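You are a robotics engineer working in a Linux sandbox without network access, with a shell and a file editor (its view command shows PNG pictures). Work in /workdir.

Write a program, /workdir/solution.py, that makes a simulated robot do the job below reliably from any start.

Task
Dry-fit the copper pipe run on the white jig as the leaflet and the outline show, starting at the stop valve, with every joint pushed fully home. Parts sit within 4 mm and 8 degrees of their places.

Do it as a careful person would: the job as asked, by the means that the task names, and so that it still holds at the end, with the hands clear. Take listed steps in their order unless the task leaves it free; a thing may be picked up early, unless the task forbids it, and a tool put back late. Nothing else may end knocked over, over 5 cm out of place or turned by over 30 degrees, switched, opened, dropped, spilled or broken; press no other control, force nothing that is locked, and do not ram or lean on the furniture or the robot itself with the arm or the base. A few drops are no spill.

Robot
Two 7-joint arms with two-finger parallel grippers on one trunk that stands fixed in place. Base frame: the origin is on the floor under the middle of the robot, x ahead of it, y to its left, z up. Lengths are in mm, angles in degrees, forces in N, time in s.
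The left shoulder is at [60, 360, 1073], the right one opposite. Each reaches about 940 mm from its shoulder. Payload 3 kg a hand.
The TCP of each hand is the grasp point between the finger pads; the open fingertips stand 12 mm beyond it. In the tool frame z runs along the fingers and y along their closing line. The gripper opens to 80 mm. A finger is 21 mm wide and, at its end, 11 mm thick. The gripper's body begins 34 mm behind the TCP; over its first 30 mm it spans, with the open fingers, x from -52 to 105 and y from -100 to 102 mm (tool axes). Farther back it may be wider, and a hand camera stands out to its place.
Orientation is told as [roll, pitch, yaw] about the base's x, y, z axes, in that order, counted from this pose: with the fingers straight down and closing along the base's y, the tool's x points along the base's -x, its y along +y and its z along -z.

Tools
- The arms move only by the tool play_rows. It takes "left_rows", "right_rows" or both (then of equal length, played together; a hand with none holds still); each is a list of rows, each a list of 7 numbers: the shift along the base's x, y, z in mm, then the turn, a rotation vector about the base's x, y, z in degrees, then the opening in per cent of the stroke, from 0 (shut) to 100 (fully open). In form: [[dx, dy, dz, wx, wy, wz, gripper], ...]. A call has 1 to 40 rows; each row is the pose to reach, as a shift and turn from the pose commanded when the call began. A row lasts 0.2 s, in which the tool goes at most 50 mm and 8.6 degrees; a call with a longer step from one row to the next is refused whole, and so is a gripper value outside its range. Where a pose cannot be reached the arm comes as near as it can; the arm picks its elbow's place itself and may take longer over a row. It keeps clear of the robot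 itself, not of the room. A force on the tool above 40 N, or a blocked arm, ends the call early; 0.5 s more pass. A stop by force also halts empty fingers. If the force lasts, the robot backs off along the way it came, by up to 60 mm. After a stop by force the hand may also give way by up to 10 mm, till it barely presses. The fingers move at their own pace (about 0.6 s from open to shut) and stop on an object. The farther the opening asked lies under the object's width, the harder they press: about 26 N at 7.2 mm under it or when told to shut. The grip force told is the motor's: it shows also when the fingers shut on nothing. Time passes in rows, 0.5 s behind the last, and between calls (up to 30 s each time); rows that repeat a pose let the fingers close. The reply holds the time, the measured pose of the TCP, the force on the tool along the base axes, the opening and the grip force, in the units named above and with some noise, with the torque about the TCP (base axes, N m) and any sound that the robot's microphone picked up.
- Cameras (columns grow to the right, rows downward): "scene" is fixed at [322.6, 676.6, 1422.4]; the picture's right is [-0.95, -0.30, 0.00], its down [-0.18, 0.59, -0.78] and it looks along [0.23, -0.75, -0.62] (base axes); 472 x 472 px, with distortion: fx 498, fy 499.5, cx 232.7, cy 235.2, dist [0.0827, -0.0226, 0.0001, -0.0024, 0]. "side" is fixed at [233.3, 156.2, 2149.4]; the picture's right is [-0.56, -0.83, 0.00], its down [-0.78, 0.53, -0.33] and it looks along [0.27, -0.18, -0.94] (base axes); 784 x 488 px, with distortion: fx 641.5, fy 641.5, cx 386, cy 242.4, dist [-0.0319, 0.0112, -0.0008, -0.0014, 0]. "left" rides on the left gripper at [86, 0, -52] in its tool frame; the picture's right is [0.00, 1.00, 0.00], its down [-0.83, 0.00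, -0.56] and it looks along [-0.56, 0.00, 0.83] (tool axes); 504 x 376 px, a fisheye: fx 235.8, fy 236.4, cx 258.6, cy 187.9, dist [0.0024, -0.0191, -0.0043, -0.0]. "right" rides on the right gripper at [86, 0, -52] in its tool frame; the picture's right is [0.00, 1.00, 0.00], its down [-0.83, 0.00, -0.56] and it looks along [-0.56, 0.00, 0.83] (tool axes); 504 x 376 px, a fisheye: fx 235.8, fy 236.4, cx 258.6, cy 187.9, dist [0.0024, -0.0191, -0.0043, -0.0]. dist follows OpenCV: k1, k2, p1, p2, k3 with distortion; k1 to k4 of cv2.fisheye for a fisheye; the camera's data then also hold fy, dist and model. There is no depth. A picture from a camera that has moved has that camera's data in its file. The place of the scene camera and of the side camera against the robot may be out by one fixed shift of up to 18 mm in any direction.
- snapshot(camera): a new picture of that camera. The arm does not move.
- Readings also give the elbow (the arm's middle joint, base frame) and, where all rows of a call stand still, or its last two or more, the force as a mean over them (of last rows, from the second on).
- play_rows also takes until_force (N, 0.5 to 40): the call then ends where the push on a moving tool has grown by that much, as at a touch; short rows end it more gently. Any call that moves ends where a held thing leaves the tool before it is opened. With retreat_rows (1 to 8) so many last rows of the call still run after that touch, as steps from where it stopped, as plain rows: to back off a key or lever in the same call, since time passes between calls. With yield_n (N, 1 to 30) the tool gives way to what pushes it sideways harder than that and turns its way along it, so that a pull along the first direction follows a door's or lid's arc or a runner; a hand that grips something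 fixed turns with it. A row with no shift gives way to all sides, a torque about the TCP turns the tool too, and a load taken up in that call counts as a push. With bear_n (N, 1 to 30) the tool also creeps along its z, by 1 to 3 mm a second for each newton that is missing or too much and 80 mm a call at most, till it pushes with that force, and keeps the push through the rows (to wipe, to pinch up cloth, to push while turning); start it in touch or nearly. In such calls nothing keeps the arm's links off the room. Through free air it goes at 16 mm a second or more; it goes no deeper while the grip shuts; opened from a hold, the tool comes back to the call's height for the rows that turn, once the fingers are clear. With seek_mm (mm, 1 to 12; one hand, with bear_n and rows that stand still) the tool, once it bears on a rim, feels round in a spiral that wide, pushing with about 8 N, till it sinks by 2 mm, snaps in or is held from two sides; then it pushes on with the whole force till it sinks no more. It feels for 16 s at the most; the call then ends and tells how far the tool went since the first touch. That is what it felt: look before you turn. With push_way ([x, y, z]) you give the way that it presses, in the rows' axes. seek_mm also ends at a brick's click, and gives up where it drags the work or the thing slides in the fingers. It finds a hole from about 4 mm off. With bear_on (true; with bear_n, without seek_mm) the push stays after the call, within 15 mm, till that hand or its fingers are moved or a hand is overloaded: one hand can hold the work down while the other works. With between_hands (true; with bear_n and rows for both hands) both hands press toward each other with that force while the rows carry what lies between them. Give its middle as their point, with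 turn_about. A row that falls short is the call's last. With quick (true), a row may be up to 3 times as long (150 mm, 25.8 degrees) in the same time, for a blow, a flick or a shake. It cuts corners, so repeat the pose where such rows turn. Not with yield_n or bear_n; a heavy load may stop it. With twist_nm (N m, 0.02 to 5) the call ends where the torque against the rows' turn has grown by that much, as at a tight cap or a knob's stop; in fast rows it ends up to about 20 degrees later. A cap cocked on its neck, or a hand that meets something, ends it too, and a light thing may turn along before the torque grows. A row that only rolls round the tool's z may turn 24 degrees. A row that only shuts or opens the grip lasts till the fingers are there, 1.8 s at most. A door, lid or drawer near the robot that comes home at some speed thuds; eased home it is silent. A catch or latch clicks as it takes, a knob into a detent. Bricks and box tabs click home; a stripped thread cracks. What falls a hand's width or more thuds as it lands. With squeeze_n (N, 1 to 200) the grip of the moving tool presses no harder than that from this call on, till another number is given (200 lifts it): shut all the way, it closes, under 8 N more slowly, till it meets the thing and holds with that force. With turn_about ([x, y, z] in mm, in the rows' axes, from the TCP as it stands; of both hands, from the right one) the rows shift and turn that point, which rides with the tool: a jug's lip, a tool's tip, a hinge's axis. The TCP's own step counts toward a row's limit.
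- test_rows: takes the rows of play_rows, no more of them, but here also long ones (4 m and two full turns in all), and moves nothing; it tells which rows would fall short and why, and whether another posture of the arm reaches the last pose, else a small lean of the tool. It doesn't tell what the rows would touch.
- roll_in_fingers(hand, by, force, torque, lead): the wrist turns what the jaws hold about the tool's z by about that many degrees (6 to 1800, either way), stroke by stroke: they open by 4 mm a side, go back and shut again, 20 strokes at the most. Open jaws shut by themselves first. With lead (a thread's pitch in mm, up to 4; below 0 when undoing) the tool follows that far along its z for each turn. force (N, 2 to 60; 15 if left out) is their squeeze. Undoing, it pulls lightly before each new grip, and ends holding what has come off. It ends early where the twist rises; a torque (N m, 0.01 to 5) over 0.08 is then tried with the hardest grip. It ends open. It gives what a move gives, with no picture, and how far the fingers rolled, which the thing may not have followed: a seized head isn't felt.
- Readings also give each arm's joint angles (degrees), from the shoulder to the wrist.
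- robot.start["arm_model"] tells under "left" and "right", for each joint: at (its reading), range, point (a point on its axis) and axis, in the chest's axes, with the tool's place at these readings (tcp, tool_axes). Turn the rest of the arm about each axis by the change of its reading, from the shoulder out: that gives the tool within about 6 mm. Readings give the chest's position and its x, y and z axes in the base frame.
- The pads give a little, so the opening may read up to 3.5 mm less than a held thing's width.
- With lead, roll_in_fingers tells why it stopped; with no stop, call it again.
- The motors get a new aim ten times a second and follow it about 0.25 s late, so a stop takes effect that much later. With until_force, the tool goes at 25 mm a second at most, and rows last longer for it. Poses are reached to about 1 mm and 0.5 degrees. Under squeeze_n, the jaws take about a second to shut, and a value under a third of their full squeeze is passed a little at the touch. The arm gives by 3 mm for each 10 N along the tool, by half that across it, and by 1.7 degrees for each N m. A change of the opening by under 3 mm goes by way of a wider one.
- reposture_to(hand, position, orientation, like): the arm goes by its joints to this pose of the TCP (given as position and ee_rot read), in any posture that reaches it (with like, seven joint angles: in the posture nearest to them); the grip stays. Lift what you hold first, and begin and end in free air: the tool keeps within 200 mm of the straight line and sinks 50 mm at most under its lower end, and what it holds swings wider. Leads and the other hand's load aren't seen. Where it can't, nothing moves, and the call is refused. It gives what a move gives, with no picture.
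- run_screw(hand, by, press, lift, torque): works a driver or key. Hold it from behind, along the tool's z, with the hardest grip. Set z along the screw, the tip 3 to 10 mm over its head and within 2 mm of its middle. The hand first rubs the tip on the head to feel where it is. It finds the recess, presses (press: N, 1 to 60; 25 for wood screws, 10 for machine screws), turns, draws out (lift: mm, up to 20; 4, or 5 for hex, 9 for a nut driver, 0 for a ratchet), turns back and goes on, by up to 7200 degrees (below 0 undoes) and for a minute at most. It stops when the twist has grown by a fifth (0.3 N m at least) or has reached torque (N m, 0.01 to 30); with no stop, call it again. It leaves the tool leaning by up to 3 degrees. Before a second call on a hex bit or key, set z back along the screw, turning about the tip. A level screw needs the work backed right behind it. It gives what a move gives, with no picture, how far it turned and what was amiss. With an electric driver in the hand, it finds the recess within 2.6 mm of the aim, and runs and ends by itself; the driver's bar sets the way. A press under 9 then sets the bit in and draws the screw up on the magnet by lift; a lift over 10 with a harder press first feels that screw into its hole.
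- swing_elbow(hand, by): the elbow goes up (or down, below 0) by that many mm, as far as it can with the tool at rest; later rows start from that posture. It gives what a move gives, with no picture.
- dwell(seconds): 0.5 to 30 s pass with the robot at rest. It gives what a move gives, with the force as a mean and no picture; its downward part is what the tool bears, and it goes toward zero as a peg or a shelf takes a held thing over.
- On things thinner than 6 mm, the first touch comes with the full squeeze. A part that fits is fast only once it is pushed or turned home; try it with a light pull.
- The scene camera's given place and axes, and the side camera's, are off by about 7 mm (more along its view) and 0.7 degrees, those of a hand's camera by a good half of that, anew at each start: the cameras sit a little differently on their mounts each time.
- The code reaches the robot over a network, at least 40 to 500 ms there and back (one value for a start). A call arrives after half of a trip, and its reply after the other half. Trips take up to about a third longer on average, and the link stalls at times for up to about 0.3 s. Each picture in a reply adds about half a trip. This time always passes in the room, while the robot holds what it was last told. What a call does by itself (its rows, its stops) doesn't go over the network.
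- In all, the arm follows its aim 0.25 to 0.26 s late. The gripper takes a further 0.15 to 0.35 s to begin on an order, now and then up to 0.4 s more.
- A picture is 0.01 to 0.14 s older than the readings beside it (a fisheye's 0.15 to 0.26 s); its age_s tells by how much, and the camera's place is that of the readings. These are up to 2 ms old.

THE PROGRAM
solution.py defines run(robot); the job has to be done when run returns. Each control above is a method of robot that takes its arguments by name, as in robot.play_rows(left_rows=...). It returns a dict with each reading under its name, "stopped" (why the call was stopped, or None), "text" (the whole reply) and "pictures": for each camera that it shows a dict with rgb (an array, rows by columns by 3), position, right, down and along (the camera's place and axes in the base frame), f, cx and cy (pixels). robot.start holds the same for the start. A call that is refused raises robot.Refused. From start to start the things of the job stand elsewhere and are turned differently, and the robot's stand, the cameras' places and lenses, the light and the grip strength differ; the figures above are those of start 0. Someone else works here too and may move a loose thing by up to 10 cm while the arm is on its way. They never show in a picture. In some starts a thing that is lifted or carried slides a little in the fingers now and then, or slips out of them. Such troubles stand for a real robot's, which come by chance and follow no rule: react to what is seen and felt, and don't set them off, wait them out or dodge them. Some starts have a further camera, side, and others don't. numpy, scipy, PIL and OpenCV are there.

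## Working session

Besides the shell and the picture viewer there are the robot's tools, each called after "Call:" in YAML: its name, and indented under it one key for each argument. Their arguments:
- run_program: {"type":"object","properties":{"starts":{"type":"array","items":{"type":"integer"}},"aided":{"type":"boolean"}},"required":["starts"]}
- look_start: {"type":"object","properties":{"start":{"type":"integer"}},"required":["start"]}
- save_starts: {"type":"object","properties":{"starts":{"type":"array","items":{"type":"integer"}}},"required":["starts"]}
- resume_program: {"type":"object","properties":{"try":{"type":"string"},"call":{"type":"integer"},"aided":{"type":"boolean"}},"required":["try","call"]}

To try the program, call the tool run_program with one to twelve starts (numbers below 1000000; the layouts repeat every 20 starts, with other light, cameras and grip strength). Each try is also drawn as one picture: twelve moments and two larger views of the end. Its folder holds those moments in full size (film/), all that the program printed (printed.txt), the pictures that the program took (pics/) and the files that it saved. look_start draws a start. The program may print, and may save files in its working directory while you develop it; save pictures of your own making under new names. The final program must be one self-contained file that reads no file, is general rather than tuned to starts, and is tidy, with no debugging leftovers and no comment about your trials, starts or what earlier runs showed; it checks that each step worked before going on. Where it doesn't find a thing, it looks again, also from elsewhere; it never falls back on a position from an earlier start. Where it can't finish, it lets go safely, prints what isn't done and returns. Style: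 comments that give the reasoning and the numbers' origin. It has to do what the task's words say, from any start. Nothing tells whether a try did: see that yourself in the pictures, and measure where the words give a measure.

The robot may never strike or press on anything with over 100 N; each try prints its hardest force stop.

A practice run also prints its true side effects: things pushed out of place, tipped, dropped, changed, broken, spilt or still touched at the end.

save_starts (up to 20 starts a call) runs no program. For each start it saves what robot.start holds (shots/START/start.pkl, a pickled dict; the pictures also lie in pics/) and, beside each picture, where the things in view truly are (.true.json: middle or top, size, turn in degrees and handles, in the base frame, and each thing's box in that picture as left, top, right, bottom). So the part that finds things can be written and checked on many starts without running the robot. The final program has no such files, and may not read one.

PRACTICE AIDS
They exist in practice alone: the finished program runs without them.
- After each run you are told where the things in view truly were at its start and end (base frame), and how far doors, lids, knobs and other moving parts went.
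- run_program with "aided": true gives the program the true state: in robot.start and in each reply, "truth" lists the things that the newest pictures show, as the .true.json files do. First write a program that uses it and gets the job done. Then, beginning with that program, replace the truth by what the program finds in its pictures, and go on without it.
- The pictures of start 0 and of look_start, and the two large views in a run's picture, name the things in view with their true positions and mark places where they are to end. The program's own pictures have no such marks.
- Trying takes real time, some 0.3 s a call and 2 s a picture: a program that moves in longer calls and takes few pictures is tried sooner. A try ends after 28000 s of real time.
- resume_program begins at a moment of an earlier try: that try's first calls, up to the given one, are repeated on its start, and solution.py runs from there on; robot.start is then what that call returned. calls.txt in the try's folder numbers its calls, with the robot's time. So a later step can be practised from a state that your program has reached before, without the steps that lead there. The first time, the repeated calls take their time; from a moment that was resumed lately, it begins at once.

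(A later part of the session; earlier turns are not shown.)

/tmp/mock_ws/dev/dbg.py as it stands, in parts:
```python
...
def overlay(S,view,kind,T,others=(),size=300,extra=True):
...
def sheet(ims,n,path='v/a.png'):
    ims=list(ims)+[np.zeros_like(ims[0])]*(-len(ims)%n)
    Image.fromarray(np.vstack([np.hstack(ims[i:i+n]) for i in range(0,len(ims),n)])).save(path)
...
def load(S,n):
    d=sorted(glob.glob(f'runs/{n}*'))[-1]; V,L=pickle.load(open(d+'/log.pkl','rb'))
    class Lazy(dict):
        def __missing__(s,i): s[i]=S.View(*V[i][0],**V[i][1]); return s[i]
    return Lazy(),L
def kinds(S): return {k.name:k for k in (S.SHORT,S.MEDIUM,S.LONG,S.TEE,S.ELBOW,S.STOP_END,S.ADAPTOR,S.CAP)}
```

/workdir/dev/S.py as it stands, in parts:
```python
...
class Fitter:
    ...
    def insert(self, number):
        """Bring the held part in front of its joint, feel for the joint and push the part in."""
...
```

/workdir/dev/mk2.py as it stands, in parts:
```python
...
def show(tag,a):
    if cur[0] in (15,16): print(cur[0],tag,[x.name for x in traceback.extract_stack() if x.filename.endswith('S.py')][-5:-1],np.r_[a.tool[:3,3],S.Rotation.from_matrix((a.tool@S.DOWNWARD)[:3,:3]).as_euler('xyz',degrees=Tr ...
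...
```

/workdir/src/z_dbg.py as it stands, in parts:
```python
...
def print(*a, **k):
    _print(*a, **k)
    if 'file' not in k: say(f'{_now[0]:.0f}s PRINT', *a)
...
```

```bash
cd /workdir; sed -n 145,168p runs/046_start179/trace.txt | cut -c1-250; cat > /tmp/a.py <<'E'
import sys; sys.path.insert(0,'dev')
import S; from dbg import *
V,L=load(S,'046_start179')
idx=[i for i,e in enumerate(L) if e['kind' if 'kind' in e else 'who']=='elbow' and 1740<e.get('t',0)<1760]
print(idx)
for i in idx: print(i,L[i]['who'],L[i]['views'],show(S,L[i]['T']),round(L[i]['q'],2))
K=kinds(S)
e=max((L[i] for i in idx),key=lambda e:e['q'])
ims=[overlay(S,V[v],K['elbow'],e['T'],size=450) for v in e['views']]
ims+=[overlay(S,V[91],K['elbow'],e['T'],size=450)]
sheet(ims,3)
E
python /tmp/a.py
```

```text
   fair 0.89
   tight [0.4 0.2 0.3 -0.0 -0.2 0.3]
   in [22.8 -0.1 0.5]
1630s insert [1] 10
   seen 10 1.00 gap -0.91 [-1.4 -0.5 -0.0 -0.0 0.0 -0.0] # 264
   measured 0.84 0.83
1697s measure [2] elbow [673.2 -295.4 768.9 0.0 -0.0 -93.0] 0.53 # 274
1697s plan [2] 11 right [-0.0 29.0 3.4 0.0 -0.0 90.0] at [702.1 -296.9 772.3 -0.0 -0.0 -3.0] relay [621.8 77.1 770.1 0.0 -0.0 90.0]
   pick # 275 0.84 [-0.5 -0.9 -0.0 -0.0 -0.0 -0.2]
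1718s take [0] 28.30 [-0.0 29.0 3.4 0.0 -0.0 90.0]
1724s PRINT Step 11: the right arm didn't get there: stopped in row 13 (right hand): the held thing left the tool; the commanded pose is now the measured one.
1731s take_stock [0] 15 v 91 thre(591,-449,-5) adap(602,-384,176) long(786,-430,176) shor(782,-480,176) stop(670,-454,-7) elbo(596,-138,159)
   seen 10 0.92 gap -1.20 [-2.8 -0.1 0.0 0.0 -0.0 -1.3] # 277
   measured 0.37 0.37
1754s PRINT Step 11: the elbow isn't where it was.
1761s take_stock [0] 14 v 95 thre(591,-449,-5) adap(602,-384,176) long(786,-430,176) shor(782,-480,176) stop(670,-454,-7)
   seen 10 0.99 gap -0.91 [-2.9 -0.3 0.0 0.0 -0.0 -0.8] # 298
1782s take_stock [3] 14 v 97 long(786,-430,176) shor(782,-480,176) stop(670,-454,-7) thre(591,-449,-5) adap(602,-384,176)
1793s take_stock [0] 15 v 98 long(786,-430,176) shor(782,-480,176) stop(670,-454,-7) thre(591,-449,-5) adap(602,-384,176) elbo(585,-133,174)
   measured 0.30 0.30
1808s PRINT Step 11: the elbow isn't where it was.
1819s take_stock [0] 14 v 101 long(786,-430,176) shor(782,-480,176) stop(670,-454,-7) thre(591,-449,-5) adap(602,-384,176)
   seen 10 0.90 gap -1.12 [-2.9 0.1 0.0 -0.0 0.0 -1.1] # 319
1838s take_stock [3] 14 v 103 long(786,-430,176) shor(782,-480,176) stop(670,-454,-7) thre(591,-449,-5) adap(602,-384,176)
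[280, 281, 282, 283, 284, 285, 286, 287, 288, 289, 290, 291, 292, 293, 294]
280 slid [93, 94] [598.36, -134.9, 758.79, -0.0, -0.0, 155.17] 0.15
281 slid [93, 94] [597.75, -131.83, 757.01, 0.0, 0.0, 161.55] 0.15
282 slid [93, 94] [598.38, -134.88, 758.83, -0.0, -0.0, 155.25] 0.15
283 free [93, 94] [598.14, -135.0, 760.79, -7.44, -0.51, 156.13] 0.21
284 free [93, 94] [598.34, -134.8, 760.77, -8.4, -0.82, 156.91] 0.28
285 free [93, 94] [600.73, -133.76, 765.37, 1.09, -19.36, 159.01] 0.27
286 free [93, 94] [598.23, -134.46, 759.55, -0.21, -3.52, 157.4] 0.27
287 free [93, 94] [598.37, -135.71, 765.53, -48.45, 7.65, 155.18] 0.38
288 free [93, 94] [598.38, -134.61, 760.6, -8.78, -0.99, 157.14] 0.21
289 free [93, 94] [597.53, -131.3, 765.44, -33.02, 1.35, 162.54] 0.23
290 free [93, 94] [595.72, -135.71, 774.76, 9.57, 19.96, 153.64] 0.25
291 free [93, 94] [596.36, -132.5, 769.33, -57.37, 9.53, 158.36] 0.38
292 free [93, 94] [598.36, -134.71, 760.93, -9.18, -0.48, 157.01] 0.27
293 free [93, 94] [599.44, -128.15, 762.83, -25.37, -38.96, 175.59] 0.28
294 free [93, 94] [596.32, -132.78, 769.31, -58.93, 9.95, 157.65] 0.37
```

View /workdir/v/a.png

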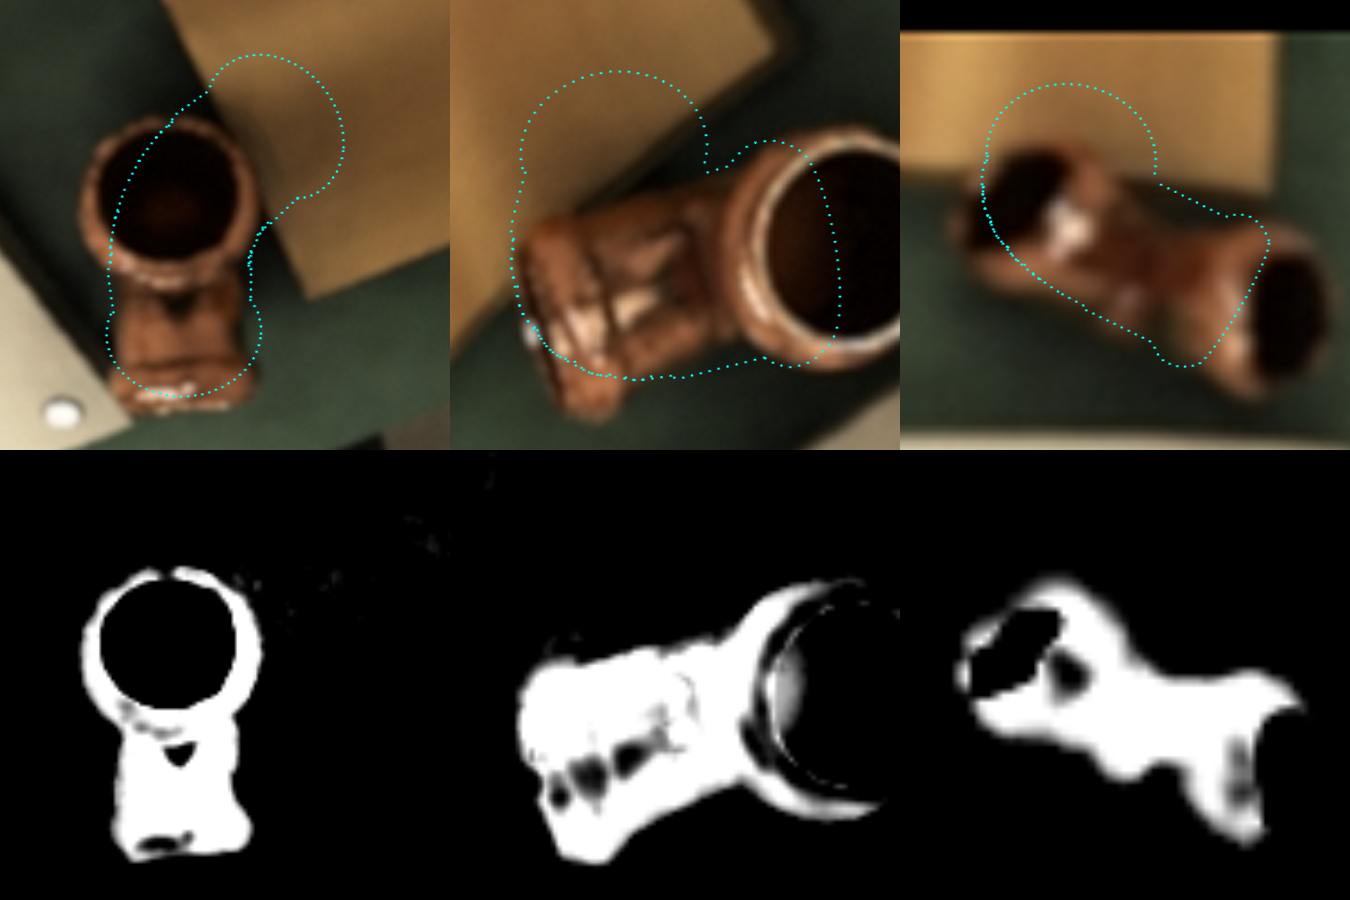

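```bash
cd /workdir; cat src/b_parts.py src/g_plan.py
```

```text
# ------------------------------------------------------------------ the parts and the jig
# All sizes here were measured in close pictures of the kit and of the printed outline.

AXIS = 14.5         # the run's axis over the jig: the fittings rest on their 29 mm beads
DEPTH = 19.7        # a pipe goes this far into a socket


def socket(mouth, radius=12.5):
    """The bead and the sleeve of a socket that opens toward +x at x = mouth."""
    bead = [(0, 12.5), (.6, 13.1), (2, 14), (3.2, 14.4), (4.2, 14.5), (5.2, 14.35), (6.4, 13.7),
            (7.7, radius)]
    return [lathe([(mouth - d, r) for d, r in bead]),
            lathe([(mouth - 7.7, radius), (mouth - 20, radius)])]


def bend():
    """The knee of an elbow, in slices, between sockets along +x and +y."""
    ring = lathe([(0, 12)]) - (0, 13, 0)
    rings = [carry(level(13, 13, 0, -a), ring) for a in np.linspace(0, 90, 7)]
    return [np.vstack(pair) for pair in zip(rings, rings[1:])]


# A way to grip a part: the point between the pads (part frame), the heading of the
# closing line, the width there, and how much less it is liked than the best one.
# A grip that covers the joint's end can only serve to move the part. One whose pads touch at
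# a few points only has to be square to the part, and deep.
Grip = namedtuple("Grip", "x y across width cost covers square", defaults=(0, False, False))


class Kind:
    """One sort of part: convex pieces in its own frame, which lies level when z is up.

    nose is the distance from the origin to the end that meets the joint. dips holds the
    angles by which the nose may dip when the part lies by itself, on flat ground or in rails.
    """

    def __init__(self, name, colour, pieces, nose, grips, depth=DEPTH, dips=(0,)):
        self.name, self.colour, self.pieces, self.grips = name, colour, pieces, grips
        self.nose, self.depth, self.dips = nose, depth, dips
        self.is_pipe = name.endswith("pipe")
        self.is_round = name not in ("tee", "elbow")
        self.is_small = self.is_round and not self.is_pipe
        cloud = np.vstack([skin(p) for p in pieces] if self.is_pipe else pieces)
        self.cloud = cloud[np.unique(np.round(cloud / 2.5), axis=0, return_index=True)[1]]
        self.middle = (cloud.min(0) + cloud.max(0)) / 2
        self.rest = -cloud[:, 2].min()      # its origin's height over the ground, when level
        self.girth = min(2 * self.cloud[:, 1].max(), 29)    # a round part's width between the pads


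def pipe(name, length):
    # Held 9 mm from its free end, the fingers pass behind the saddle all the way home.
    half = length / 2
    grips = [Grip(s * (half - 9), 0, 90, 22, 1) for s in (1, -1)]
    if length > 110:    # only a long pipe leaves room between the saddle and the socket
        grips += [Grip(s * 27, 0, 90, 22) for s in (1, -1)]
    if length < 78:     # only a short one fits between the fingers end to end
        grips.append(Grip(0, 0, 0, length, 3, True))
    return Kind(name + " pipe", "pale copper", [lathe([(-half, 11), (half, 11)])], half, grips)


def turned(pieces, yaw):
    return [carry(level(0, 0, 0, yaw), p) for p in pieces]


SHORT, MEDIUM, LONG = pipe("short", 76), pipe("medium", 96), pipe("long", 116)
TEE = Kind("tee", "copper",
           socket(33) + turned(socket(33), 90) + turned(socket(33), 180)
           + [lathe([(-13, 12), (13, 12)])] + turned([lathe([(0, 12), (13, 12)])], 90),
           33, [Grip(0, 29, 0, 29), Grip(29, 0, 90, 29, 1), Grip(-29, 0, 90, 29, 1)])
# An elbow is held by a bead, from a mouth to its back, or from its knee to both beads.
ELBOW = Kind("elbow", "copper", socket(33) + turned(socket(33), 90) + bend(), 33,
             [Grip(0, 29, 0, 29), Grip(29, 0, 90, 29), Grip(11.5, 0, 0, 44, 1.5, square=True),
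              Grip(0, 11.5, 90, 44, 1.5, square=True), Grip(9.3, 9.3, 45, 37, 2, square=True)])
STOP_END = Kind("stop end", "copper",
                socket(12.5) + [lathe([(-7.5, 12.5), (-10, 12.2), (-11.7, 11), (-12.5, 9)])],
                12.5, [Grip(-2, 0, 90, 27.5), Grip(0, 0, 0, 25, 3, True)], dips=(-8, 3))
ADAPTOR = Kind("adaptor", "brass",
               socket(21.5, 13) + [lathe([(0, 15.5), (-7.5, 15.5)], 6),
                                   lathe([(-7.5, 10.4), (-21.5, 10.4)])],
               21.5, [Grip(-19.5, 0, 90, 21), Grip(0, 0, 0, 43, 3, True)], dips=(-3,))
CAP = Kind("thread cap", "red", [lathe([(9, 13), (-8, 13), (-9, 12)])],
           9, [Grip(-2.5, 0, 90, 26), Grip(0, 0, 0, 18, 3, True)], depth=14)


def lookalikes(kind):
    """The kinds that one of this kind may really be, each with its pose in this one's frame."""
    if kind.is_pipe:
        return [(other, pose((end * (other.nose - kind.nose), 0, 0)))
                for other in (SHORT, MEDIUM, LONG) for end in (1, -1) if other is not kind]
    return [(TEE, level(0, 0, 0, yaw)) for yaw in (0, -90) if kind is ELBOW]


# The jig frame has its origin on the jig's top under the first tee, y toward the valve.
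# The leaflet's steps: the part, its place (x, y, yaw), the heading in which it is pushed
# home, and the step whose part it joins (step 1 is the valve, which is fixed to the jig).
Step = namedtuple("Step", "kind x y yaw push joins")
STEPS = {
    2: Step(MEDIUM, 0, 61.3, 90, 90, 1),
    3: Step(TEE, 0, 0, 90, 90, 2),
    4: Step(MEDIUM, 0, -61.3, 90, 90, 3),
    5: Step(TEE, 0, -122.6, -90, 90, 4),
    6: Step(SHORT, 0, -173.9, 90, 90, 5),
    7: Step(ELBOW, 0, -225.2, 90, 90, 6),
    8: Step(LONG, -71.3, 0, 0, 0, 3),
    9: Step(STOP_END, -122.1, 0, 0, 0, 8),
    10: Step(SHORT, 51.3, -122.6, 180, 180, 5),
    11: Step(ELBOW, 102.6, -122.6, 90, 180, 10),
    12: Step(LONG, 102.6, -51.3, -90, -90, 11),
    13: Step(STOP_END, 102.6, -.5, -90, -90, 12),
    14: Step(SHORT, -51.3, -225.2, 0, 0, 7),
    15: Step(ADAPTOR, -91.1, -225.2, 0, 0, 14),
    16: Step(CAP, -107.6, -225.2, 0, 0, 15),
}
SADDLES = [(0, 39, 90), (0, -84, 90), (0, -187, 90), (-104, 0, 0), (64, -122.6, 0),
           (102.6, -19, 90), (-64, -225.2, 0)]      # x, y and the heading of the pipe in it
PLATE = ((-167, -264), (136, 186))
RELAY = (-90, -113)     # the middle of the jig's largest free area, which both arms reach
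VALVE = [box((-17, 90, 0), (17, 180, 32)), box((-22, 122, 0), (22, 168, 72))]  # body, wheel
TABLE_TO_JIG = 12   # the jig's thickness
TABLE_TO_KIT = 14   # the kit board's
KIT = np.array([153, 168])      # half the kit board's size


def upstream(number):
    """The steps that lead from that one back to the valve, nearest first."""
    joins = STEPS[number].joins
    return [joins, *upstream(joins)] if joins in STEPS else []


def line_end(number):
    """The last step of the straight line that the step's part is pushed along."""
    onward = [n for n, step in STEPS.items() if (step.joins, step.push) == (number, STEPS[number].push)]
    return line_end(onward[0]) if onward else number


# ------------------------------------------------------------------ choosing a grasp

# tool is the tool's pose in the part's frame.
Grasp = namedtuple("Grasp", "tool width cost covers")
SPARE = 11      # the fingers open this much wider than the part to come and go
START_GAP = 3.5     # between the two ends, before a push
PLAY = .5       # how far a pipe may lie aside in its saddle, which has 1 mm to spare each way


def grasps(kind):
    """Every grip of the part, from both sides, leaning in several ways.

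    The pads are centred 3.4 mm beyond the TCP; shallower grips keep the tips off rails.
    """
    for grip in kind.grips:
        rolls = (0,) if kind.is_round or grip.square else (0, 8, -8)
        rises = (3.4, 5) if grip.square else (3.4, 5, 6.5, 8)
        for side, pitch, roll, rise in itertools.product((90, -90), (0, 10, -10, 20, -20, 28, -28),
                                                         rolls, rises):
            tool = tool_pose((grip.x, grip.y, 0), grip.across + side, pitch, roll) @ pose((0, 0, -rise))
            # the camera sees what lies on its side of the fingers far better
            hidden = carry(inv(tool), kind.middle)[0] < -10
            yield Grasp(tool, grip.width, grip.cost + 1.5 * hidden + (rise - 3.4) / 3, grip.covers)


def pushers(point, way):
    """Costs and tool poses in which the shut fingers, going that way, touch the point.

    Their tips are 21 mm square and best reach 7 mm below it. They never lead, as they would
    lift the part. A finger's back is flat only near its tip, so it pushes upright and from higher up.
    """
    for yaw, pitch, roll, depth in itertools.product((0, 90, 180, 270), (0, 10, -10, 20, -20, 28, -28),
                                                     (0, 8, -8), (7, 3, -2.5)):
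        tool = tool_pose(point, heading(way) + yaw, pitch, roll) @ pose((0, 0, depth - 12))
        side, back, lead = way @ tool[:3, :3]
        if lead < .02 and (abs(back) < .5 or lead > -.02 and depth < 0):
            # leaning over a sleeve of 12.5 mm radius, they touch it a little sooner
            sooner = (10.5 + 12.5) / np.hypot(side, back) - 12.5
            yield lean(tool) / 15 + (7 - depth) / 10, shifted(tool, -way * sooner)


def likenesses(kind, T):
    """Poses that the part can't be told from T in: round ones may roll, pipes swap ends.

    Rolled by more than 16 degrees, the hand's body would come down on the parts beside.
    """
    rolls = (0, 7, -7, 11.5, -11.5, 16, -16) if kind.is_round else (0,)
    if kind is ADAPTOR:     # it has to end up resting on a flat of its hexagon
        rolls = (0, 8, -8)
    return [T @ level(0, 0, 0, yaw) @ pose(turn=(roll, 0, 0))
            for yaw in ((0, 180) if kind.is_pipe else (0,)) for roll in rolls]


def stance(site, arm, kind, T, grasp, obstacles, slack=0):
    """Cost and tool pose for taking or leaving a part at T with that grasp, or None."""
    gaps = grasp.width + SPARE, grasp.width
    tools = [S @ grasp.tool for S in likenesses(kind, T) if S[:3, 0] @ T[:3, 0] > 0]
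    return cheapest((plus(site.cost(arm, tool, gaps, obstacles, slack), lean(tool) / 15), tool)
                    for tool in tools)


def approach(site, arm, number, held, width, obstacles, slack=0):
    """Cost and tool pose at home for pushing a step's part all the way in, or None.

    held is the tool's pose in the part's frame.
    """
    kind, way, options = STEPS[number].kind, site.way(number), []
    for home in (S @ held for S in likenesses(kind, site.goal(number))):
        cost = 0
        for back, gaps in ((0, (width, width + 7)), (kind.depth + START_GAP + 1, [width]),
                           (kind.depth / 2, [width])):
            here = site.cost(arm, shifted(home, -way * back), gaps, obstacles, slack)
            if here is None:
                break
            cost = max(cost, here)
        else:
            options.append((cost + lean(home) / 10, home))
    return cheapest(options)
```

```bash
cd /workdir; cat src/c_see.py
```

```text
# ------------------------------------------------------------------ pictures

class View:
    """One picture with its camera. mount corrects the place that the camera reports.

    hand holds the pieces of the hand that are in sight, board the kit board's corners.
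    """

    def __init__(self, data, mount=np.eye(4), white=(1, 1, 1), hand=(), board=()):
        u, _, vt = np.linalg.svd(np.array([data["right"], data["down"], data["along"]]).T)
        self.reported = pose(data["position"])
        self.reported[:3, :3] = u @ vt
        self.place = self.reported @ mount
        self.data, self.hand, self.board = data, list(hand), list(board)
        self.rgb = (data["rgb"] / np.asarray(white)).astype(np.float32)
        self.maps = {}

    def project(self, points, place=None):
        q = carry(inv(self.place if place is None else place), points)
        x, y, z = q[..., 0], q[..., 1], q[..., 2]
        k = self.data["dist"]
        if self.data["model"] == "fisheye":
            r = np.hypot(x, y) + 1e-9
            t = np.arctan2(r * 1.0042, z)   # by the outline's size, the lenses enlarge 0.42 % more
            s = t * np.polyval([*k[::-1], 1], np.minimum(t * t, 1.7)) / r
            x, y = x * s, y * s
        else:
            a, b = x / np.maximum(z, 1), y / np.maximum(z, 1)
            r2 = np.minimum(a * a + b * b, 1)
            s = np.polyval([k[4], k[1], k[0], 1], r2)
            x = a * s + 2 * k[2] * a * b + k[3] * (r2 + 2 * a * a)
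            y = b * s + 2 * k[3] * a * b + k[2] * (r2 + 2 * b * b)
        return np.stack([self.data["f"] * x + self.data["cx"],
                         self.data["fy"] * y + self.data["cy"]], -1)

    def within(self, uv, margin=5):
        """Which pixels lie in the picture, and in the 245 px circle of a fisheye."""
        rows, cols = self.rgb.shape[:2]
        ok = ((uv > margin) & (uv < (cols - margin, rows - margin))).all(-1)
        if self.data["model"] == "fisheye":
            ok &= norm(uv - (self.data["cx"], self.data["cy"]), axis=-1) < 245 - margin
        return ok

    def covered(self, pieces):
        """The pixels that those convex pieces cover."""
        mask = np.zeros(self.rgb.shape[:2], np.uint8)
        for piece in pieces:
            # a fisheye bends straight edges, so the piece is drawn through points along them
            local = carry(inv(self.place), piece)
            if local[:, 2].max() > 20:
                rim = piece[cv2.convexHull(np.float32(local[:, :2] / np.maximum(local[:, 2:], 1)),
                                           returnPoints=False)[:, 0]]
                rim = np.linspace(rim, np.roll(rim, -1, 0), 9, axis=1).reshape(-1, 3)
                cv2.fillPoly(mask, [np.int32(self.project(rim))], 1)
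        return mask > 0

    def plan(self, image, frame, half, step=1, hidden=()):
        """The image laid on the xy plane of frame (x down the rows), and what of it is seen."""
        x, y = (np.arange(-h, h + 1, step) for h in np.broadcast_to(half, 2))
        grid = carry(frame, np.stack(np.meshgrid(x, y, 0, indexing="ij"), -1)[:, :, 0])
        uv = self.project(grid).astype(np.float32)
        free = self.within(np.moveaxis(np.indices(self.rgb.shape[:2])[::-1], 0, -1))
        free = cv2.erode(np.uint8(free & ~self.covered([*self.hand, *hidden])), np.ones((5, 5)))
        return (cv2.remap(image, uv, None, cv2.INTER_LINEAR),
                cv2.remap(free, uv, None, cv2.INTER_NEAREST) > 0)

    def share(self, colour):
        """Per pixel, from 0 to 1, how much it looks like that material.

        Log colour ratios don't change with shade. With the jig as white, the hue below is
        about 0.35 on copper, 0.08 on the wood and 0 on the jig; brass is yellower than wood.
        Nearly black pixels (saddles, finger pads) have no hue to speak of. Where their red is
        clipped, copper and wood both look yellow, and where blue is too, the colour is lost.
        """
        if colour not in self.maps:
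            r, g, b = np.log(cv2.GaussianBlur(self.rgb, (0, 0), .6) + 6).transpose(2, 0, 1)
            red, yellow = r - g, g - b
            hue = red - .45 * yellow

            def ramp(value, none, full):
                return np.clip((value - none) / (full - none), 0, 1)

            clipped, _, glare = ramp(np.float32(self.data["rgb"]), 240, 250).transpose(2, 0, 1)
            wooden = self.covered(self.board) if self.board else np.ones(r.shape, bool)

            def copper():   # over the wood, which is yellower, its white gleam counts too
                plain = ramp(hue, .12, .24) * ramp(hue, 1.1, .8) * ramp(r, 3.6, 4)
                near = cv2.dilate(np.uint8(plain > .8), np.ones((15, 15)))
                near &= self.covered(self.board) & ~self.covered(self.hand)
                return np.minimum(plain + near * ramp(yellow, .22, .14) * ramp(g, 4.7, 5), 1)

            def pale_copper():  # a pipe's lit side is as pale as the wood, and about as red as yellow
                warmth = np.maximum(red, yellow * clipped) + .5 * yellow
                pale = ramp(warmth, .14, .26) * np.maximum(ramp(hue, -.02, .04), clipped)
                pale *= ramp(hue, 1.1, .8) * ramp(r, 4.9, 5.2) * (1 - glare) * ~wooden
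                return np.minimum(self.share("copper") + pale, 1)

            self.maps[colour] = {
                "copper": copper,
                "pale copper": pale_copper,
                "red": lambda: (ramp(red - 1.5 * yellow, .1, .3) * ramp(red, .2, .3)
                                * ramp(r, 3.2, 3.6)),
                "brass": lambda: (ramp(yellow - 1.15 * red, .08, .22) * ramp(red, -.08, 0)
                                  * ramp(r, 3.3, 3.8) * (1 - np.where(wooden, clipped, glare))),
                "warm": lambda: ramp(red + .5 * yellow, .12, .26),
                "wood": lambda: np.maximum(ramp(red, .1, .2), clipped) * ramp(yellow, .14, .26),
                "felt": lambda: ramp(red, -.08, -.2),
                "paper": lambda: ramp(np.hypot(red, yellow), .22, .12) * ramp(g, 4.1, 4.4),
            }[colour]()
        return self.maps[colour]


def sample(image, uv):
    return cv2.remap(image, uv.astype(np.float32), None, cv2.INTER_CUBIC,
                     borderMode=cv2.BORDER_REPLICATE)


def peak(curves, index):
    """Fractional position of the top of each row near index, by a parabola."""
    index = np.clip(index, 1, curves.shape[1] - 2)
    a, b, c = (curves[np.arange(len(index)), index + k] for k in (-1, 0, 1))
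    return index + np.clip(.5 * (c - a) / np.maximum(2 * b - a - c, 1e-6), -1, 1)


def outline(view, pieces, others):
    """Points on the visible silhouette of convex pieces, with their normals in the picture.

    Hulls are taken in a pinhole view aimed at the pieces. Stretches that overlap one of
    the others are left out: they are hidden, or stand against a misleading ground.
    """
    eye = view.place[:3, 3]
    ahead = np.vstack(pieces).mean(0) - eye
    distance, ahead = norm(ahead), unit(ahead)
    across = unit(np.cross(view.place[:3, 1], ahead))
    axes = np.array([across, np.cross(ahead, across), ahead]).T

    def flatten(points):    # in mm at the distance of the pieces
        q = (points - eye) @ axes
        return q[:, :2] / np.maximum(q[:, 2:], 5) * distance

    def hull(piece):
        flat = flatten(piece)
        order = cv2.convexHull(flat.astype(np.float32), returnPoints=False)[:, 0]
        edges = np.roll(flat[order], -1, 0) - flat[order]
        return piece[order], flat[order], unit(edges[:, ::-1] * (1, -1)), norm(edges, axis=1)

    def outside(flat, corners, normals):
        return (flat @ normals.T - (corners * normals).sum(1)).max(1)

    hulls = [hull(p) for p in pieces]
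    points, outward = [], []
    for corners, _, normals, lengths in hulls:
        ends = np.cumsum(lengths)
        at = np.arange(.5, ends[-1], 1.3)
        edge = np.searchsorted(ends, at)
        back = ((ends[edge] - at) / lengths[edge])[:, None]
        points.append(corners[edge] * back + np.roll(corners, -1, 0)[edge] * (1 - back))
        outward.append(normals[edge] @ axes[:, :2].T)
    points, outward = np.vstack(points), np.vstack(outward)
    keep = np.ones(len(points), bool)
    beside = flatten(points + .7 * outward)
    for _, corners, normals, _ in hulls:
        keep &= outside(beside, corners, normals) > .3
    depth = (points - eye) @ ahead
    for piece, is_hand in [(p, False) for p in others] + [(p, True) for p in view.hand]:
        along = (piece - eye) @ ahead
        if along.max() > 10:
            apart = outside(beside, *hull(piece)[1:3])
            keep &= (apart > .5) | (depth < along.min()) if is_hand else apart > 1.5
    points, outward = points[keep], outward[keep]
    uv = view.project(points)
    along = unit(view.project(points + .2 * np.cross(outward, unit(points - eye))) - uv)
    normals = along[:, ::-1] * (1, -1)
    normals *= np.sign(((view.project(points + .2 * outward) - uv) * normals).sum(1))[:, None]
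    seen = view.within(uv)
    return points[seen], uv[seen], normals[seen]


def find_edges(view, colour, uv, normals, reach, scale):
    """Along each normal, within reach px: where the material ends, and how clearly.

    The colour says which edge is the part's, the brightness step says just where it is.
    Metal mirrors its surroundings near the edge, so the colour is read up to 3 mm inside
    (scale is in px per mm). A warm edge is preferred: the jig's printed line is not.
    """
    deep = int(np.clip(6 * scale, 8, 24))
    s = np.arange(-2 * reach - deep - 2, 2 * reach + 7) / 2
    line = uv[:, None] + normals[:, None] * s[:, None]
    side = normals[:, None, ::-1] * (.8, -.8)
    share, warm, rgb = (sum(sample(image, line + k * side) for k in (-1, 0, 1)) / 3
                        for image in (view.share(colour), view.share("warm"), np.sqrt(view.rgb)))

    def at(values, k):      # k half pixels outward of each place that the edge may have
        return values[:, deep + 2 + k:len(s) - 6 + k]

    inside = np.max([at(share, -k) + at(share, -k - 2) for k in range(2, deep + 1, 3)], 0) / 2
    inside *= .5 + .5 * np.min([at(warm, -k) for k in (2, 4, 6)], 0)
    drop = inside - np.mean([at(share, k) for k in range(2, 7)], 0)
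    merit = np.maximum(drop, 0) * (norm(at(rgb, 1) - at(rgb, -1), axis=2) + .3)
    best = merit.argmax(1)
    return s[deep + 2] + .5 * peak(merit, best), np.clip(drop[np.arange(len(uv)), best], 0, 1)


def fit(kind, start, views, others, pivot, spread, reach=6):
    """Fit a part's silhouette to the views. Returns its pose and a quality from 0 to 1.

    The part may move from start about the frame pivot, by about spread (3 shifts, 3 turns).
    A seventh unknown widens the silhouette, because blur shifts every edge the same way.
    reach is how far, in mm, the first search for edges goes.
    """
    spread = np.r_[spread, .5] + 1e-4
    x = np.zeros(7)

    def placed(x):
        return pivot @ pose(x[:3], x[3:6]) @ inv(pivot) @ start

    for mm in (reach, reach * .7, reach * .4, 1.5, 1, 1):
        T, found = placed(x), []
        for view in views:
            points, uv, normals = outline(view, [carry(T, p) for p in kind.pieces], others)
            if len(points):
                scale = view.data["f"] / norm(T[:3, 3] - view.place[:3, 3])
                px = np.ceil(max(2, mm * scale))
                offset, clear = find_edges(view, kind.colour, uv, normals, px, scale)
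                found.append((view, carry(inv(T), points), uv + normals * offset[:, None],
                              normals, clear, np.full(len(uv), px)))
        if sum(len(f[1]) for f in found) < 15:
            return start, 0
        clear, px = (np.concatenate([f[k] for f in found]) for k in (4, 5))

        def misfit(x):
            return x[6] + np.concatenate([((view.project(carry(placed(x), points)) - edge) * n).sum(1)
                                          for view, points, edge, n, *_ in found])

        r = misfit(x)
        J = np.array([(misfit(x + d) - r) / .01 for d in .01 * np.eye(7)]).T
        step = np.zeros(7)
        for _ in range(5):
            # Cauchy weights; an edge point counts as good to 1 px, since neighbours err alike
            w = clear / (1 + ((r + J @ step) / (px * .3)) ** 2) / (px / 2)
            step = -np.linalg.solve(J.T @ (J * w[:, None]) + np.diag(spread ** -2),
                                    J.T @ (w * r) + x / spread ** 2)
        x += step
    return placed(x), np.mean(np.minimum(clear / .35, 1) * (abs(r + J @ step) < 1.2))


def lying(kind, doubt):
    """The spread of a fit for a part on the ground. Elbows and stop ends tip over their beads."""
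    tip = 12 if kind in (ELBOW, STOP_END) else 2 * doubt
    return 10, 10, doubt, 0 if kind.is_round else tip, tip, 20


def candidates(view, kind, frame, half, hidden, count):
    """The best places (x, y, yaw in frame) for a part lying level, by its shape from above."""
    step = 1.5
    share, seen = view.plan(view.share(kind.colour), frame, half, step, hidden)
    share = cv2.morphologyEx(share * seen, cv2.MORPH_CLOSE, np.ones((7, 7)))    # over highlights
    size = int((norm(kind.cloud, axis=1).max() + 10) / step)
    yaws = range(0, 180 if kind.is_round else 360, 6 if kind.is_pipe else 15)
    scores = []
    for yaw in yaws:
        shape = np.zeros((2 * size + 1,) * 2, np.float32)
        for piece in turned(kind.pieces, yaw):
            cv2.fillConvexPoly(shape, cv2.convexHull(np.int32(piece[:, 1::-1] / step + size + .5)), 1)
        ring = cv2.dilate(shape, np.ones((11, 11))) - cv2.dilate(shape, np.ones((5, 5)))
        scores.append(cv2.filter2D(share, -1, shape / shape.sum() - ring / ring.sum(),
                                   borderType=cv2.BORDER_CONSTANT))
    best, which, found = np.max(scores, 0), np.argmax(scores, 0), []
    while len(found) < count and best.max() > .45:
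        row, col = np.unravel_index(best.argmax(), best.shape)
        found.append((*(np.array([row, col]) * step - half), yaws[which[row, col]]))
        cv2.circle(best, (int(col), int(row)), int(max(25, kind.nose * .7) / step), 0, -1)
    return found


def filling(view, kind, T):
    """From 0 to 1, how well the part's colour fills its picture.

    The sides of a pipe fit a pipe of any length, so there the colour must also stop at both ends.
    """
    def share(points):
        uv = view.project(carry(T, points))
        uv = uv[view.within(uv)]
        return sample(view.share(kind.colour), uv[None]).mean() if len(uv) else 0

    if not kind.is_pipe:
        return max(0, share(kind.cloud))
    ends = [share(lathe([(end * (kind.nose - 8), 6)])) - share(lathe([(end * (kind.nose + 9), 6)]))
            for end in (1, -1)]
    return max(0, share(kind.cloud) + max(0, min(ends))) / 2


def hollowness(views, kind, T):
    """How much more the +x end of a round part looks like a hole than its -x end.

    Across a hole the shade is dark and uneven. A closed end may be as dark, but it is even.
    """
    scores = []
    for end in (1, -1):
        view = max(views, key=lambda v: end * unit(v.place[:3, 3] - T[:3, 3]) @ T[:3, 0])
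        red = np.log(cv2.GaussianBlur(view.rgb[..., 0], (0, 0), .7) + 5)
        face = [[(end * kind.nose, y, z) for y in range(-11, 12)] for z in (-3, 0, 3)]
        back = [[(x, y, 12) for y in range(-6, 7, 3)] for x in (-4, 0, 4)]
        across, lit = (sample(red, view.project(carry(T, points))) for points in (face, back))
        scores.append(np.log(abs(np.diff(across.mean(0))).sum() + .02)
                      + np.median(lit) - np.median(across))
    return scores[0] - scores[1]
```

```bash
cd /workdir; cat src/a_head.py src/e_arm.py; cat dev/x4.py
```

```text
"""Dry-fit the copper pipe run on the white jig, joint by joint from the stop valve.

The hand cameras are first calibrated on the jig's printed outline, and the loose parts are
found by colour and shape. Then, in the leaflet's order, each part is measured from close by,
gripped, checked in the fingers, felt into its joint, pushed home and inspected. Whatever goes
wrong leads to a fresh look and another try. At the end the whole run is pushed together and
measured against the outline.

Units are mm, degrees and N. A pose is a 4 x 4 matrix, in the base frame unless said otherwise.
Choices are made by costs: 0 is ideal, 1 a slight drawback, and None means impossible.
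"""
import itertools
from collections import Counter, namedtuple
from contextlib import suppress
from functools import cache

import cv2
import numpy as np
from numpy.linalg import inv, norm
from scipy.optimize import least_squares
from scipy.spatial import cKDTree
from scipy.spatial.transform import Rotation


class Trouble(Exception):
    """A step went wrong in a way that a fresh look and another try may cure."""


class Lost(Exception):
    """Something that the job needs is nowhere to be seen."""


# ------------------------------------------------------------------ geometry

def pose(xyz=(0, 0, 0), turn=(0, 0, 0)):
    """Pose from a position and a rotation vector."""
    T = np.eye(4)
    T[:3, :3] = cv2.Rodrigues(np.radians(np.array(turn, float)))[0]
    T[:3, 3] = xyz
    return T


def level(x, y, z, yaw=0):
    return pose((x, y, z), (0, 0, yaw))


def levelled(T):
    return level(*T[:3, 3], heading(T[:3, 0]))


def on_end(T):
    return abs(T[2, 0]) > .9


def shifted(T, by):
    return pose(by) @ T


def carry(T, points):
    return np.asarray(points, float) @ T[:3, :3].T + T[:3, 3]


def turn_between(A, B):
    """Rotation vector that takes the axes of A to those of B."""
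    return Rotation.from_matrix(B[:3, :3] @ A[:3, :3].T).as_rotvec(degrees=True)


def heading(v):
    return np.degrees(np.arctan2(v[1], v[0]))


def wrap(angle):
    return (angle + 180) % 360 - 180


def unit(v):
    return v / (norm(v, axis=-1, keepdims=True) + 1e-12)


def box(low, high):
    return np.array(list(itertools.product(*zip(low, high))), float)


def lathe(profile, sides=36):
    """Vertices of a solid turned about x, from (x, radius) pairs."""
    a = np.arange(sides) * 2 * np.pi / sides
    return np.vstack([np.c_[np.full(sides, x), r * np.cos(a), r * np.sin(a)] for x, r in profile])


def skin(piece):
    """Points about 4 mm apart on the lines that join the first and last ring of a piece."""
    first, last = piece[piece[:, 0] == piece[0, 0]], piece[piece[:, 0] == piece[-1, 0]]
    count = int(abs(last[0, 0] - first[0, 0]) / 4) + 2
    return np.linspace(first, last, count).reshape(-1, 3)


def cheapest(options):
    """The option whose first item, its cost, is least; None if there is none."""
    return min((o for o in options if o[0] is not None), key=lambda o: o[0], default=None)


def plus(*costs):
    return None if None in costs else sum(costs)


UP = np.array([0., 0, 1])
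DOWNWARD = pose(turn=(0, 180, 0))   # the tool's axes with the fingers straight down


def tool_pose(xyz, yaw=0, pitch=0, roll=0):
    return level(*xyz, yaw) @ pose(turn=(0, pitch, 0)) @ pose(turn=(roll, 0, 0)) @ DOWNWARD


def tool_yaw(T):
    return wrap(heading(T[:3, 1]) - 90)


def lean(T):
    return np.degrees(np.arccos(min(1, -T[2, 2])))


# ------------------------------------------------------------------ the arms

def hand_boxes(gap):
    """The hand as boxes (low corner, high corner) in the tool frame, fingers gap apart.

    The sizes are the data sheet's, split up by the hand's shape: the body tapers and is only
    62 mm thick, the camera stands out on a stalk, and a finger thickens toward its root.
    """
    g = gap / 2
    finger = [((-10.5, g, -6), (10.5, g + 12, 12)), ((-10.5, g, -18), (10.5, g + 20, -6)),
              ((-11, g, -34), (11, g + 27, -18))]
    other = [((a[0], -b[1], a[2]), (b[0], -a[1], b[2])) for a, b in finger]
    return np.array(finger + other + [((-31, -97, -110), (31, 97, -34)),
                                      ((-31, -103, -110), (31, 103, -66)),
                                      ((-55, -45, -200), (55, 45, -48)),
                                      ((30, -25, -100), (106, 25, -45))], float)


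CAMERA = pose((86, 0, -52))     # a hand camera's place in the tool frame
LOOKS_ALONG = np.array([-.56, 0, .83])


class Arm:
    """One arm with its gripper and camera."""

    def __init__(self, robot, side):
        self.robot, self.side = robot, side
        self.chest = pose(robot.start["chest position"])
        self.chest[:3, :3] = np.transpose(robot.start["chest axes"])
        self.model = {key: np.array(value) for key, value in robot.start["arm_model"][side].items()}
        self.shoulder = carry(self.chest, self.model["point"][0])
        self.outward = np.sign(self.shoulder[1])
        self.wall = NEAREST_WALL
        self.mount, self.white = np.eye(4), np.ones(3)
        self.read(robot.start)
        self.aim, self.opening = self.tool, min(self.width, 80)

    def read(self, reply):
        roll, pitch, yaw = reply[self.side + "_ee_rot"]
        self.tool = tool_pose(reply[self.side + "_position"], yaw, pitch, roll)
        self.width = reply[self.side + "_width"]
        self.joints = np.array(reply[self.side + "_joint angles"])
        self.force = np.array(reply.get(self.side + "_mean force", reply[self.side + "_force"]))
        self.stopped = reply["stopped"]

    def chain(self, joints):
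        """At those joint angles: the tool's pose, its motion for a degree of each, elbow and wrist."""
        model, T, axes, points = self.model, self.chest, [], []
        for point, axis, turn in zip(model["point"], unit(model["axis"]), joints - model["at"]):
            axes.append(T[:3, :3] @ axis)
            points.append(carry(T, point))
            T = T @ pose(point, axis * turn) @ pose(-point)
        T = T @ pose(model["tcp"])
        T[:3, :3] = T[:3, :3] @ model["tool_axes"].T
        return T, np.c_[np.radians(np.cross(axes, T[:3, 3] - points)), axes].T, points[3:5]

    def follow(self, joints, T):
        """The joints at the nearby pose T. The robot gets there by turning them least."""
        for _ in range(3):
            S, motion, _ = self.chain(joints)
            error = np.r_[(T - S)[:3, 3], turn_between(S, T)]
            joints = joints + motion.T @ np.linalg.solve(motion @ motion.T + .002 * np.eye(6), error)
        return joints

    def slouch(self, joints):
        """How far a posture is from a good one.

        Good is the arm in one upright plane (third and fifth joint at 0) and no joint near its
        end. But the housings of elbow and wrist reach 110 mm to the side and drift on the way,
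        so they are to keep 210 and 135 mm from the wall.
        """
        low, high = self.model["range"].T
        cramped = np.maximum(12 - np.minimum(joints - low, high - joints), 0)
        close = np.maximum((210, 135) - (self.chain(joints)[2] - self.wall.point) @ self.wall.normal, 0)
        return norm([joints[2] / 12, joints[4] / 20, *close / (8, 2.5), *cramped / 2])

    def wrist(self, T):
        """The wrist's centre and the hand's turn against the arm, in a good posture.

        By the arm model the centre lies 207 mm behind the TCP and 88 mm toward the forearm,
        and the last joint has the middle of its range at 45 degrees of turn inward.
        """
        back = T[:3, 3] - 207 * T[:3, 2]
        out = back - self.shoulder - 200 * UP
        out = unit(out - T[:3, 2] * (out @ T[:3, 2]))
        turn = np.degrees(np.arctan2(-out @ T[:3, 1], -out @ T[:3, 0]))
        return back - 88 * out, wrap(turn + 45 * self.outward)

    def strain(self, T, slack=0):
        """0 for an easy pose, growing toward the limits, None beyond them.

        Upper arm and forearm are 327 and 393 mm long; the last joint turns 164 degrees. With
        the hand in line with the forearm, the wrist has to flail for small turns; past that
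        line, the forearm has to twist right round.
        """
        centre, turn = self.wrist(T)
        reach = centre - self.shoulder
        stretch = norm(reach)
        if not 230 < stretch < 706 + 4 * slack or abs(turn) > 145 + 4 * slack:
            return None
        # the forearm's axis points 12 degrees below the line from elbow to wrist
        forearm = np.degrees(np.arccos(-reach[2] / stretch)
                             - np.arccos((393 ** 2 - 327 ** 2 + stretch ** 2) / (786 * stretch))) - 12
        bend = forearm - np.degrees(np.arctan2(T[:2, 2] @ unit(reach[:2]), -T[2, 2]))
        if bend < -15:
            return None
        return (max(0, stretch - 670, 280 - stretch) / 20 + max(0, abs(turn) - 100) / 60
                + max(0, 18 - bend) / 8)

    def play(self, path, still=2, **options):
        """Run through the poses of path, one a row. Returns whether a touch ended it."""
        rows = [[*(T[:3, 3] - self.aim[:3, 3]), *turn_between(self.aim, T), self.opening / .8]
                for T in [*path] + [path[-1]] * still]
        try:
            self.read(self.robot.play_rows(**{self.side + "_rows": np.array(rows).tolist()}, **options))
        except self.robot.Refused as refusal:
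            raise Trouble(f"a move was refused: {refusal}")
        if self.stopped and "until_force" in options and "on the tool changed" in self.stopped:
            # the robot's own aim now lies on the rows' line, as far along as the tool got
            way = unit(path[-1][:3, 3] - self.aim[:3, 3])
            self.aim = shifted(self.aim, way * ((self.tool - self.aim)[:3, 3] @ way))
            return True
        self.aim = path[-1]
        self.check_arrival()
        return False

    def check_arrival(self):
        if (self.stopped or norm((self.tool - self.aim)[:3, 3]) > 12
                or norm(turn_between(self.tool, self.aim)) > 5):
            self.aim = self.tool
            raise Trouble(f"the {self.side} arm didn't get there: {self.stopped or 'out of reach'}")

    def line(self, T, pace, spin=0):
        """Rows straight to T at pace mm each; spin is a turn about z that they must include."""
        start = self.aim
        shift = T[:3, 3] - start[:3, 3]
        rest = turn_between(start, level(0, 0, 0, -spin) @ T)
        count = int(max(norm(shift) / pace, (abs(spin) + norm(rest)) / 7)) + 1
        path = []
        for t in np.arange(1, count + 1) / count:
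            path.append(level(0, 0, 0, spin * t) @ pose(turn=rest * t) @ start)
            path[-1][:3, 3] = start[:3, 3] + shift * t
        return path

    def move(self, T, pace=35, **options):
        """Straight to T, in calls of under 40 rows. Returns whether a touch ended it."""
        path = self.line(T, pace)
        return any(self.play(part, **options) for part in np.array_split(path, len(path) // 36 + 1))

    def sweep(self, T, spin=0):
        """A long move through free air. It halts to right the elbow before that drifts far."""
        path = self.line(T, 35, spin)
        while path:
            joints, count, least = self.joints, 0, self.slouch(self.joints)
            while count < min(len(path), 36) and (now := self.slouch(joints)) < max(least + 1, 4):
                joints, count, least = self.follow(joints, path[count]), count + 1, min(least, now)
            self.play(path[:count])
            path = path[count:]
            self.right_elbow()

    def right_elbow(self):
        """With the tool at rest, swing the elbow to where the arm slouches least."""
        here, options = self.chain(self.joints)[0], [(self.slouch(self.joints) - .6, [])]
        for sense in (1, -1):
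            trail, way = [self.joints], None
            for _ in range(21):
                free = np.linalg.svd(self.chain(trail[-1])[1])[2][-1]    # it doesn't move the tool
                way = sense * free if way is None else np.sign(free @ way) * free
                trail = [*trail, self.follow(trail[-1] + 4 * way, here)]
                options.append((self.slouch(trail[-1]) + .02 * len(trail), trail[1:]))
        # The joints go evenly to their aim. Over 7 of those steps the tool strays by under 5 mm.
        with suppress(self.robot.Refused):
            for like in cheapest(options)[1][::-7][::-1]:
                self.reposture(self.aim, like)

    def reposture(self, T, like):
        angles = Rotation.from_matrix((T @ DOWNWARD)[:3, :3]).as_euler("xyz", degrees=True)
        self.read(self.robot.reposture_to(hand=self.side, position=T[:3, 3].tolist(),
                                          orientation=angles.tolist(), like=like.tolist()))
        self.aim = T
        self.check_arrival()

    def untwist(self):
        """A limb that is twisted far, or at a joint's end, only gets back by a swing through free air."""
        if self.slouch(self.joints) > 5:
            top = self.aim[2, 3] + 150
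            for _ in range(5):      # each call ends at the first row that falls short
                with suppress(Trouble):
                    self.move(shifted(self.aim, (top - self.aim[2, 3]) * UP), pace=25)
            # a good posture with the hand upright, 440 mm ahead of the shoulder and 260 inward
            like = np.array([30, -5, 0, 127, 0, 58, 30])
            with suppress(self.robot.Refused):
                self.reposture(self.chain(like)[0], like)

    def settle(self, T, point=(0, 0, 0), within=.35, tries=4):
        """Go to T and take out what the joints' friction leaves, as seen at point (tool frame)."""
        self.move(T, pace=20)
        for _ in range(tries):
            turn = turn_between(self.tool, T)
            if norm(carry(T, point) - carry(self.tool, point)) < within and norm(turn) < .5:
                break
            aim = pose(turn=.7 * turn) @ self.aim
            aim[:3, 3] = self.aim[:3, 3] + .7 * (T[:3, 3] - self.tool[:3, 3])
            self.play([aim])

    def feel(self, shift, force, pace=1):
        """Move by shift till the push grows by force. Returns whether it did.

        A stop takes 0.25 s, so at 1 mm a row the push passes the limit by about 4 N.
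        """
        return self.move(shifted(self.aim, shift), pace, still=1, until_force=force)

    def creep(self, T, way, force):
        """Go that way in steps of 0.6 mm till abreast of T, or till the push has grown by force.

        Read at rest, the force is good to 0.3 N, and a step adds no more than about 2 N.
        """
        self.play([self.aim], still=3)
        rest = self.force
        for _ in range(50):
            if (T - self.tool)[:3, 3] @ way < .5 or (rest - self.force) @ way > force:
                break
            self.play([shifted(self.aim, .6 * way)], still=3)

    def open_to(self, gap):
        if abs(gap - self.opening) > .1:
            self.opening = gap
            self.play([self.aim], still=3)

    def hand(self):
        """The fingers and the body as they stand, for leaving them out of a picture."""
        boxes = hand_boxes(self.width)[:7]
        boxes[6, 1, 2] -= 5     # the body's edge is rounded, so the camera sees a little farther
        return [carry(self.tool, box(*b)) for b in boxes]

    def look(self, board=()):
        # a fisheye's picture is a quarter of a second old, so the arm must have come to rest
        self.read(self.robot.dwell(seconds=.5))
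        shots = []
        # The exposure flickers from picture to picture, and clipped red spoils the hues.
        while len(shots) < 3 and all(clipped > .015 for clipped, _ in shots):
            data = self.robot.snapshot(camera=self.side)["pictures"][self.side]
            shots.append((np.mean((data["rgb"][..., 0] > 252) & (data["rgb"][..., 2] < 170)), data))
        return View(cheapest(shots)[1], self.mount, self.white, self.hand(), board)

    def shut(self):
        """Slowly first, as fingers at full speed would kick loose parts out of their joints."""
        self.opening = 0
        self.play([self.aim], still=7, squeeze_n=7)
        self.play([self.aim], still=2, squeeze_n=200)

    def relax(self, way):
        """Stop pushing that way, without moving."""
        self.play([shifted(self.aim, way * ((self.tool - self.aim)[:3, 3] @ way))])

    def release(self, gap):
        """Open to that gap, and draw the fingers out along themselves; wider if they catch."""
        out = self.aim @ pose((0, 0, -32))
        for extra in (0, 4, 8):
            self.open_to(min(gap + extra, 80))
            if not self.move(out, 3, still=0, until_force=10):
                return
            self.move(self.aim @ pose((0, 0, 2)), still=0)
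        raise Trouble("the fingers are caught")



def _plant(self, number, x, frac, yaw):
    kind = STEPS[number].kind; site = self.site
    part = min((p for p in site.loose if p.kind is kind), key=lambda p: norm(p.middle() - carry(site.jig, (*RELAY, 0))))
    self.focus = part.middle(); self.measure(part)
    arm, grasp, tool, relay = self.plan(part, number)
    self.pick(part, number, arm, grasp, tool)
    ys = np.arange(-266, -400, -1); g = site.ground(carry(site.jig, np.c_[np.full(len(ys), x), ys, 0 * ys])); edge = ys[(g > site.jig[2, 3]).argmax()]
    r = 11.5 if kind.is_pipe else 15 if kind.is_round else 24
    y = (-264 - r) * (1 - frac) + (edge + r) * frac
    if edge + r > -264 - r: y = (edge - 264) / 2
    opts = []
    for a in (0, 180):
        T = site.jig @ level(x, y, kind.rest + 4, yaw + a) @ pose(-kind.middle); S = T @ self.grasp
        opts.append((site.cost(arm, shifted(S, 15 * UP), [self.width], site.obstacles()), S))
    S = (cheapest(opts) or opts[0])[1]
    self.travel(shifted(S, 35 * UP)); arm.feel(-28 * UP, 4, pace=3) or arm.feel(-24 * UP, 3, pace=1); self.let_go()
    say('PLANTED', number, kind.name, 'edge', edge, 'y', y, inv(site.jig) @ part.T)
    self.look_over(self.focus)
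PLANT = {2: (40, .5, 0), 3: (-20, .5, 0), 4: (-40, 1, 0)}
_ds = Fitter.do_step
def _ds2(self, number, again):
    if number > 4: raise Lost('enough')
    if number in PLANT and not again: _plant(self, number, *PLANT.pop(number))
    _ds(self, number, again)
Fitter.do_step = _ds2
```

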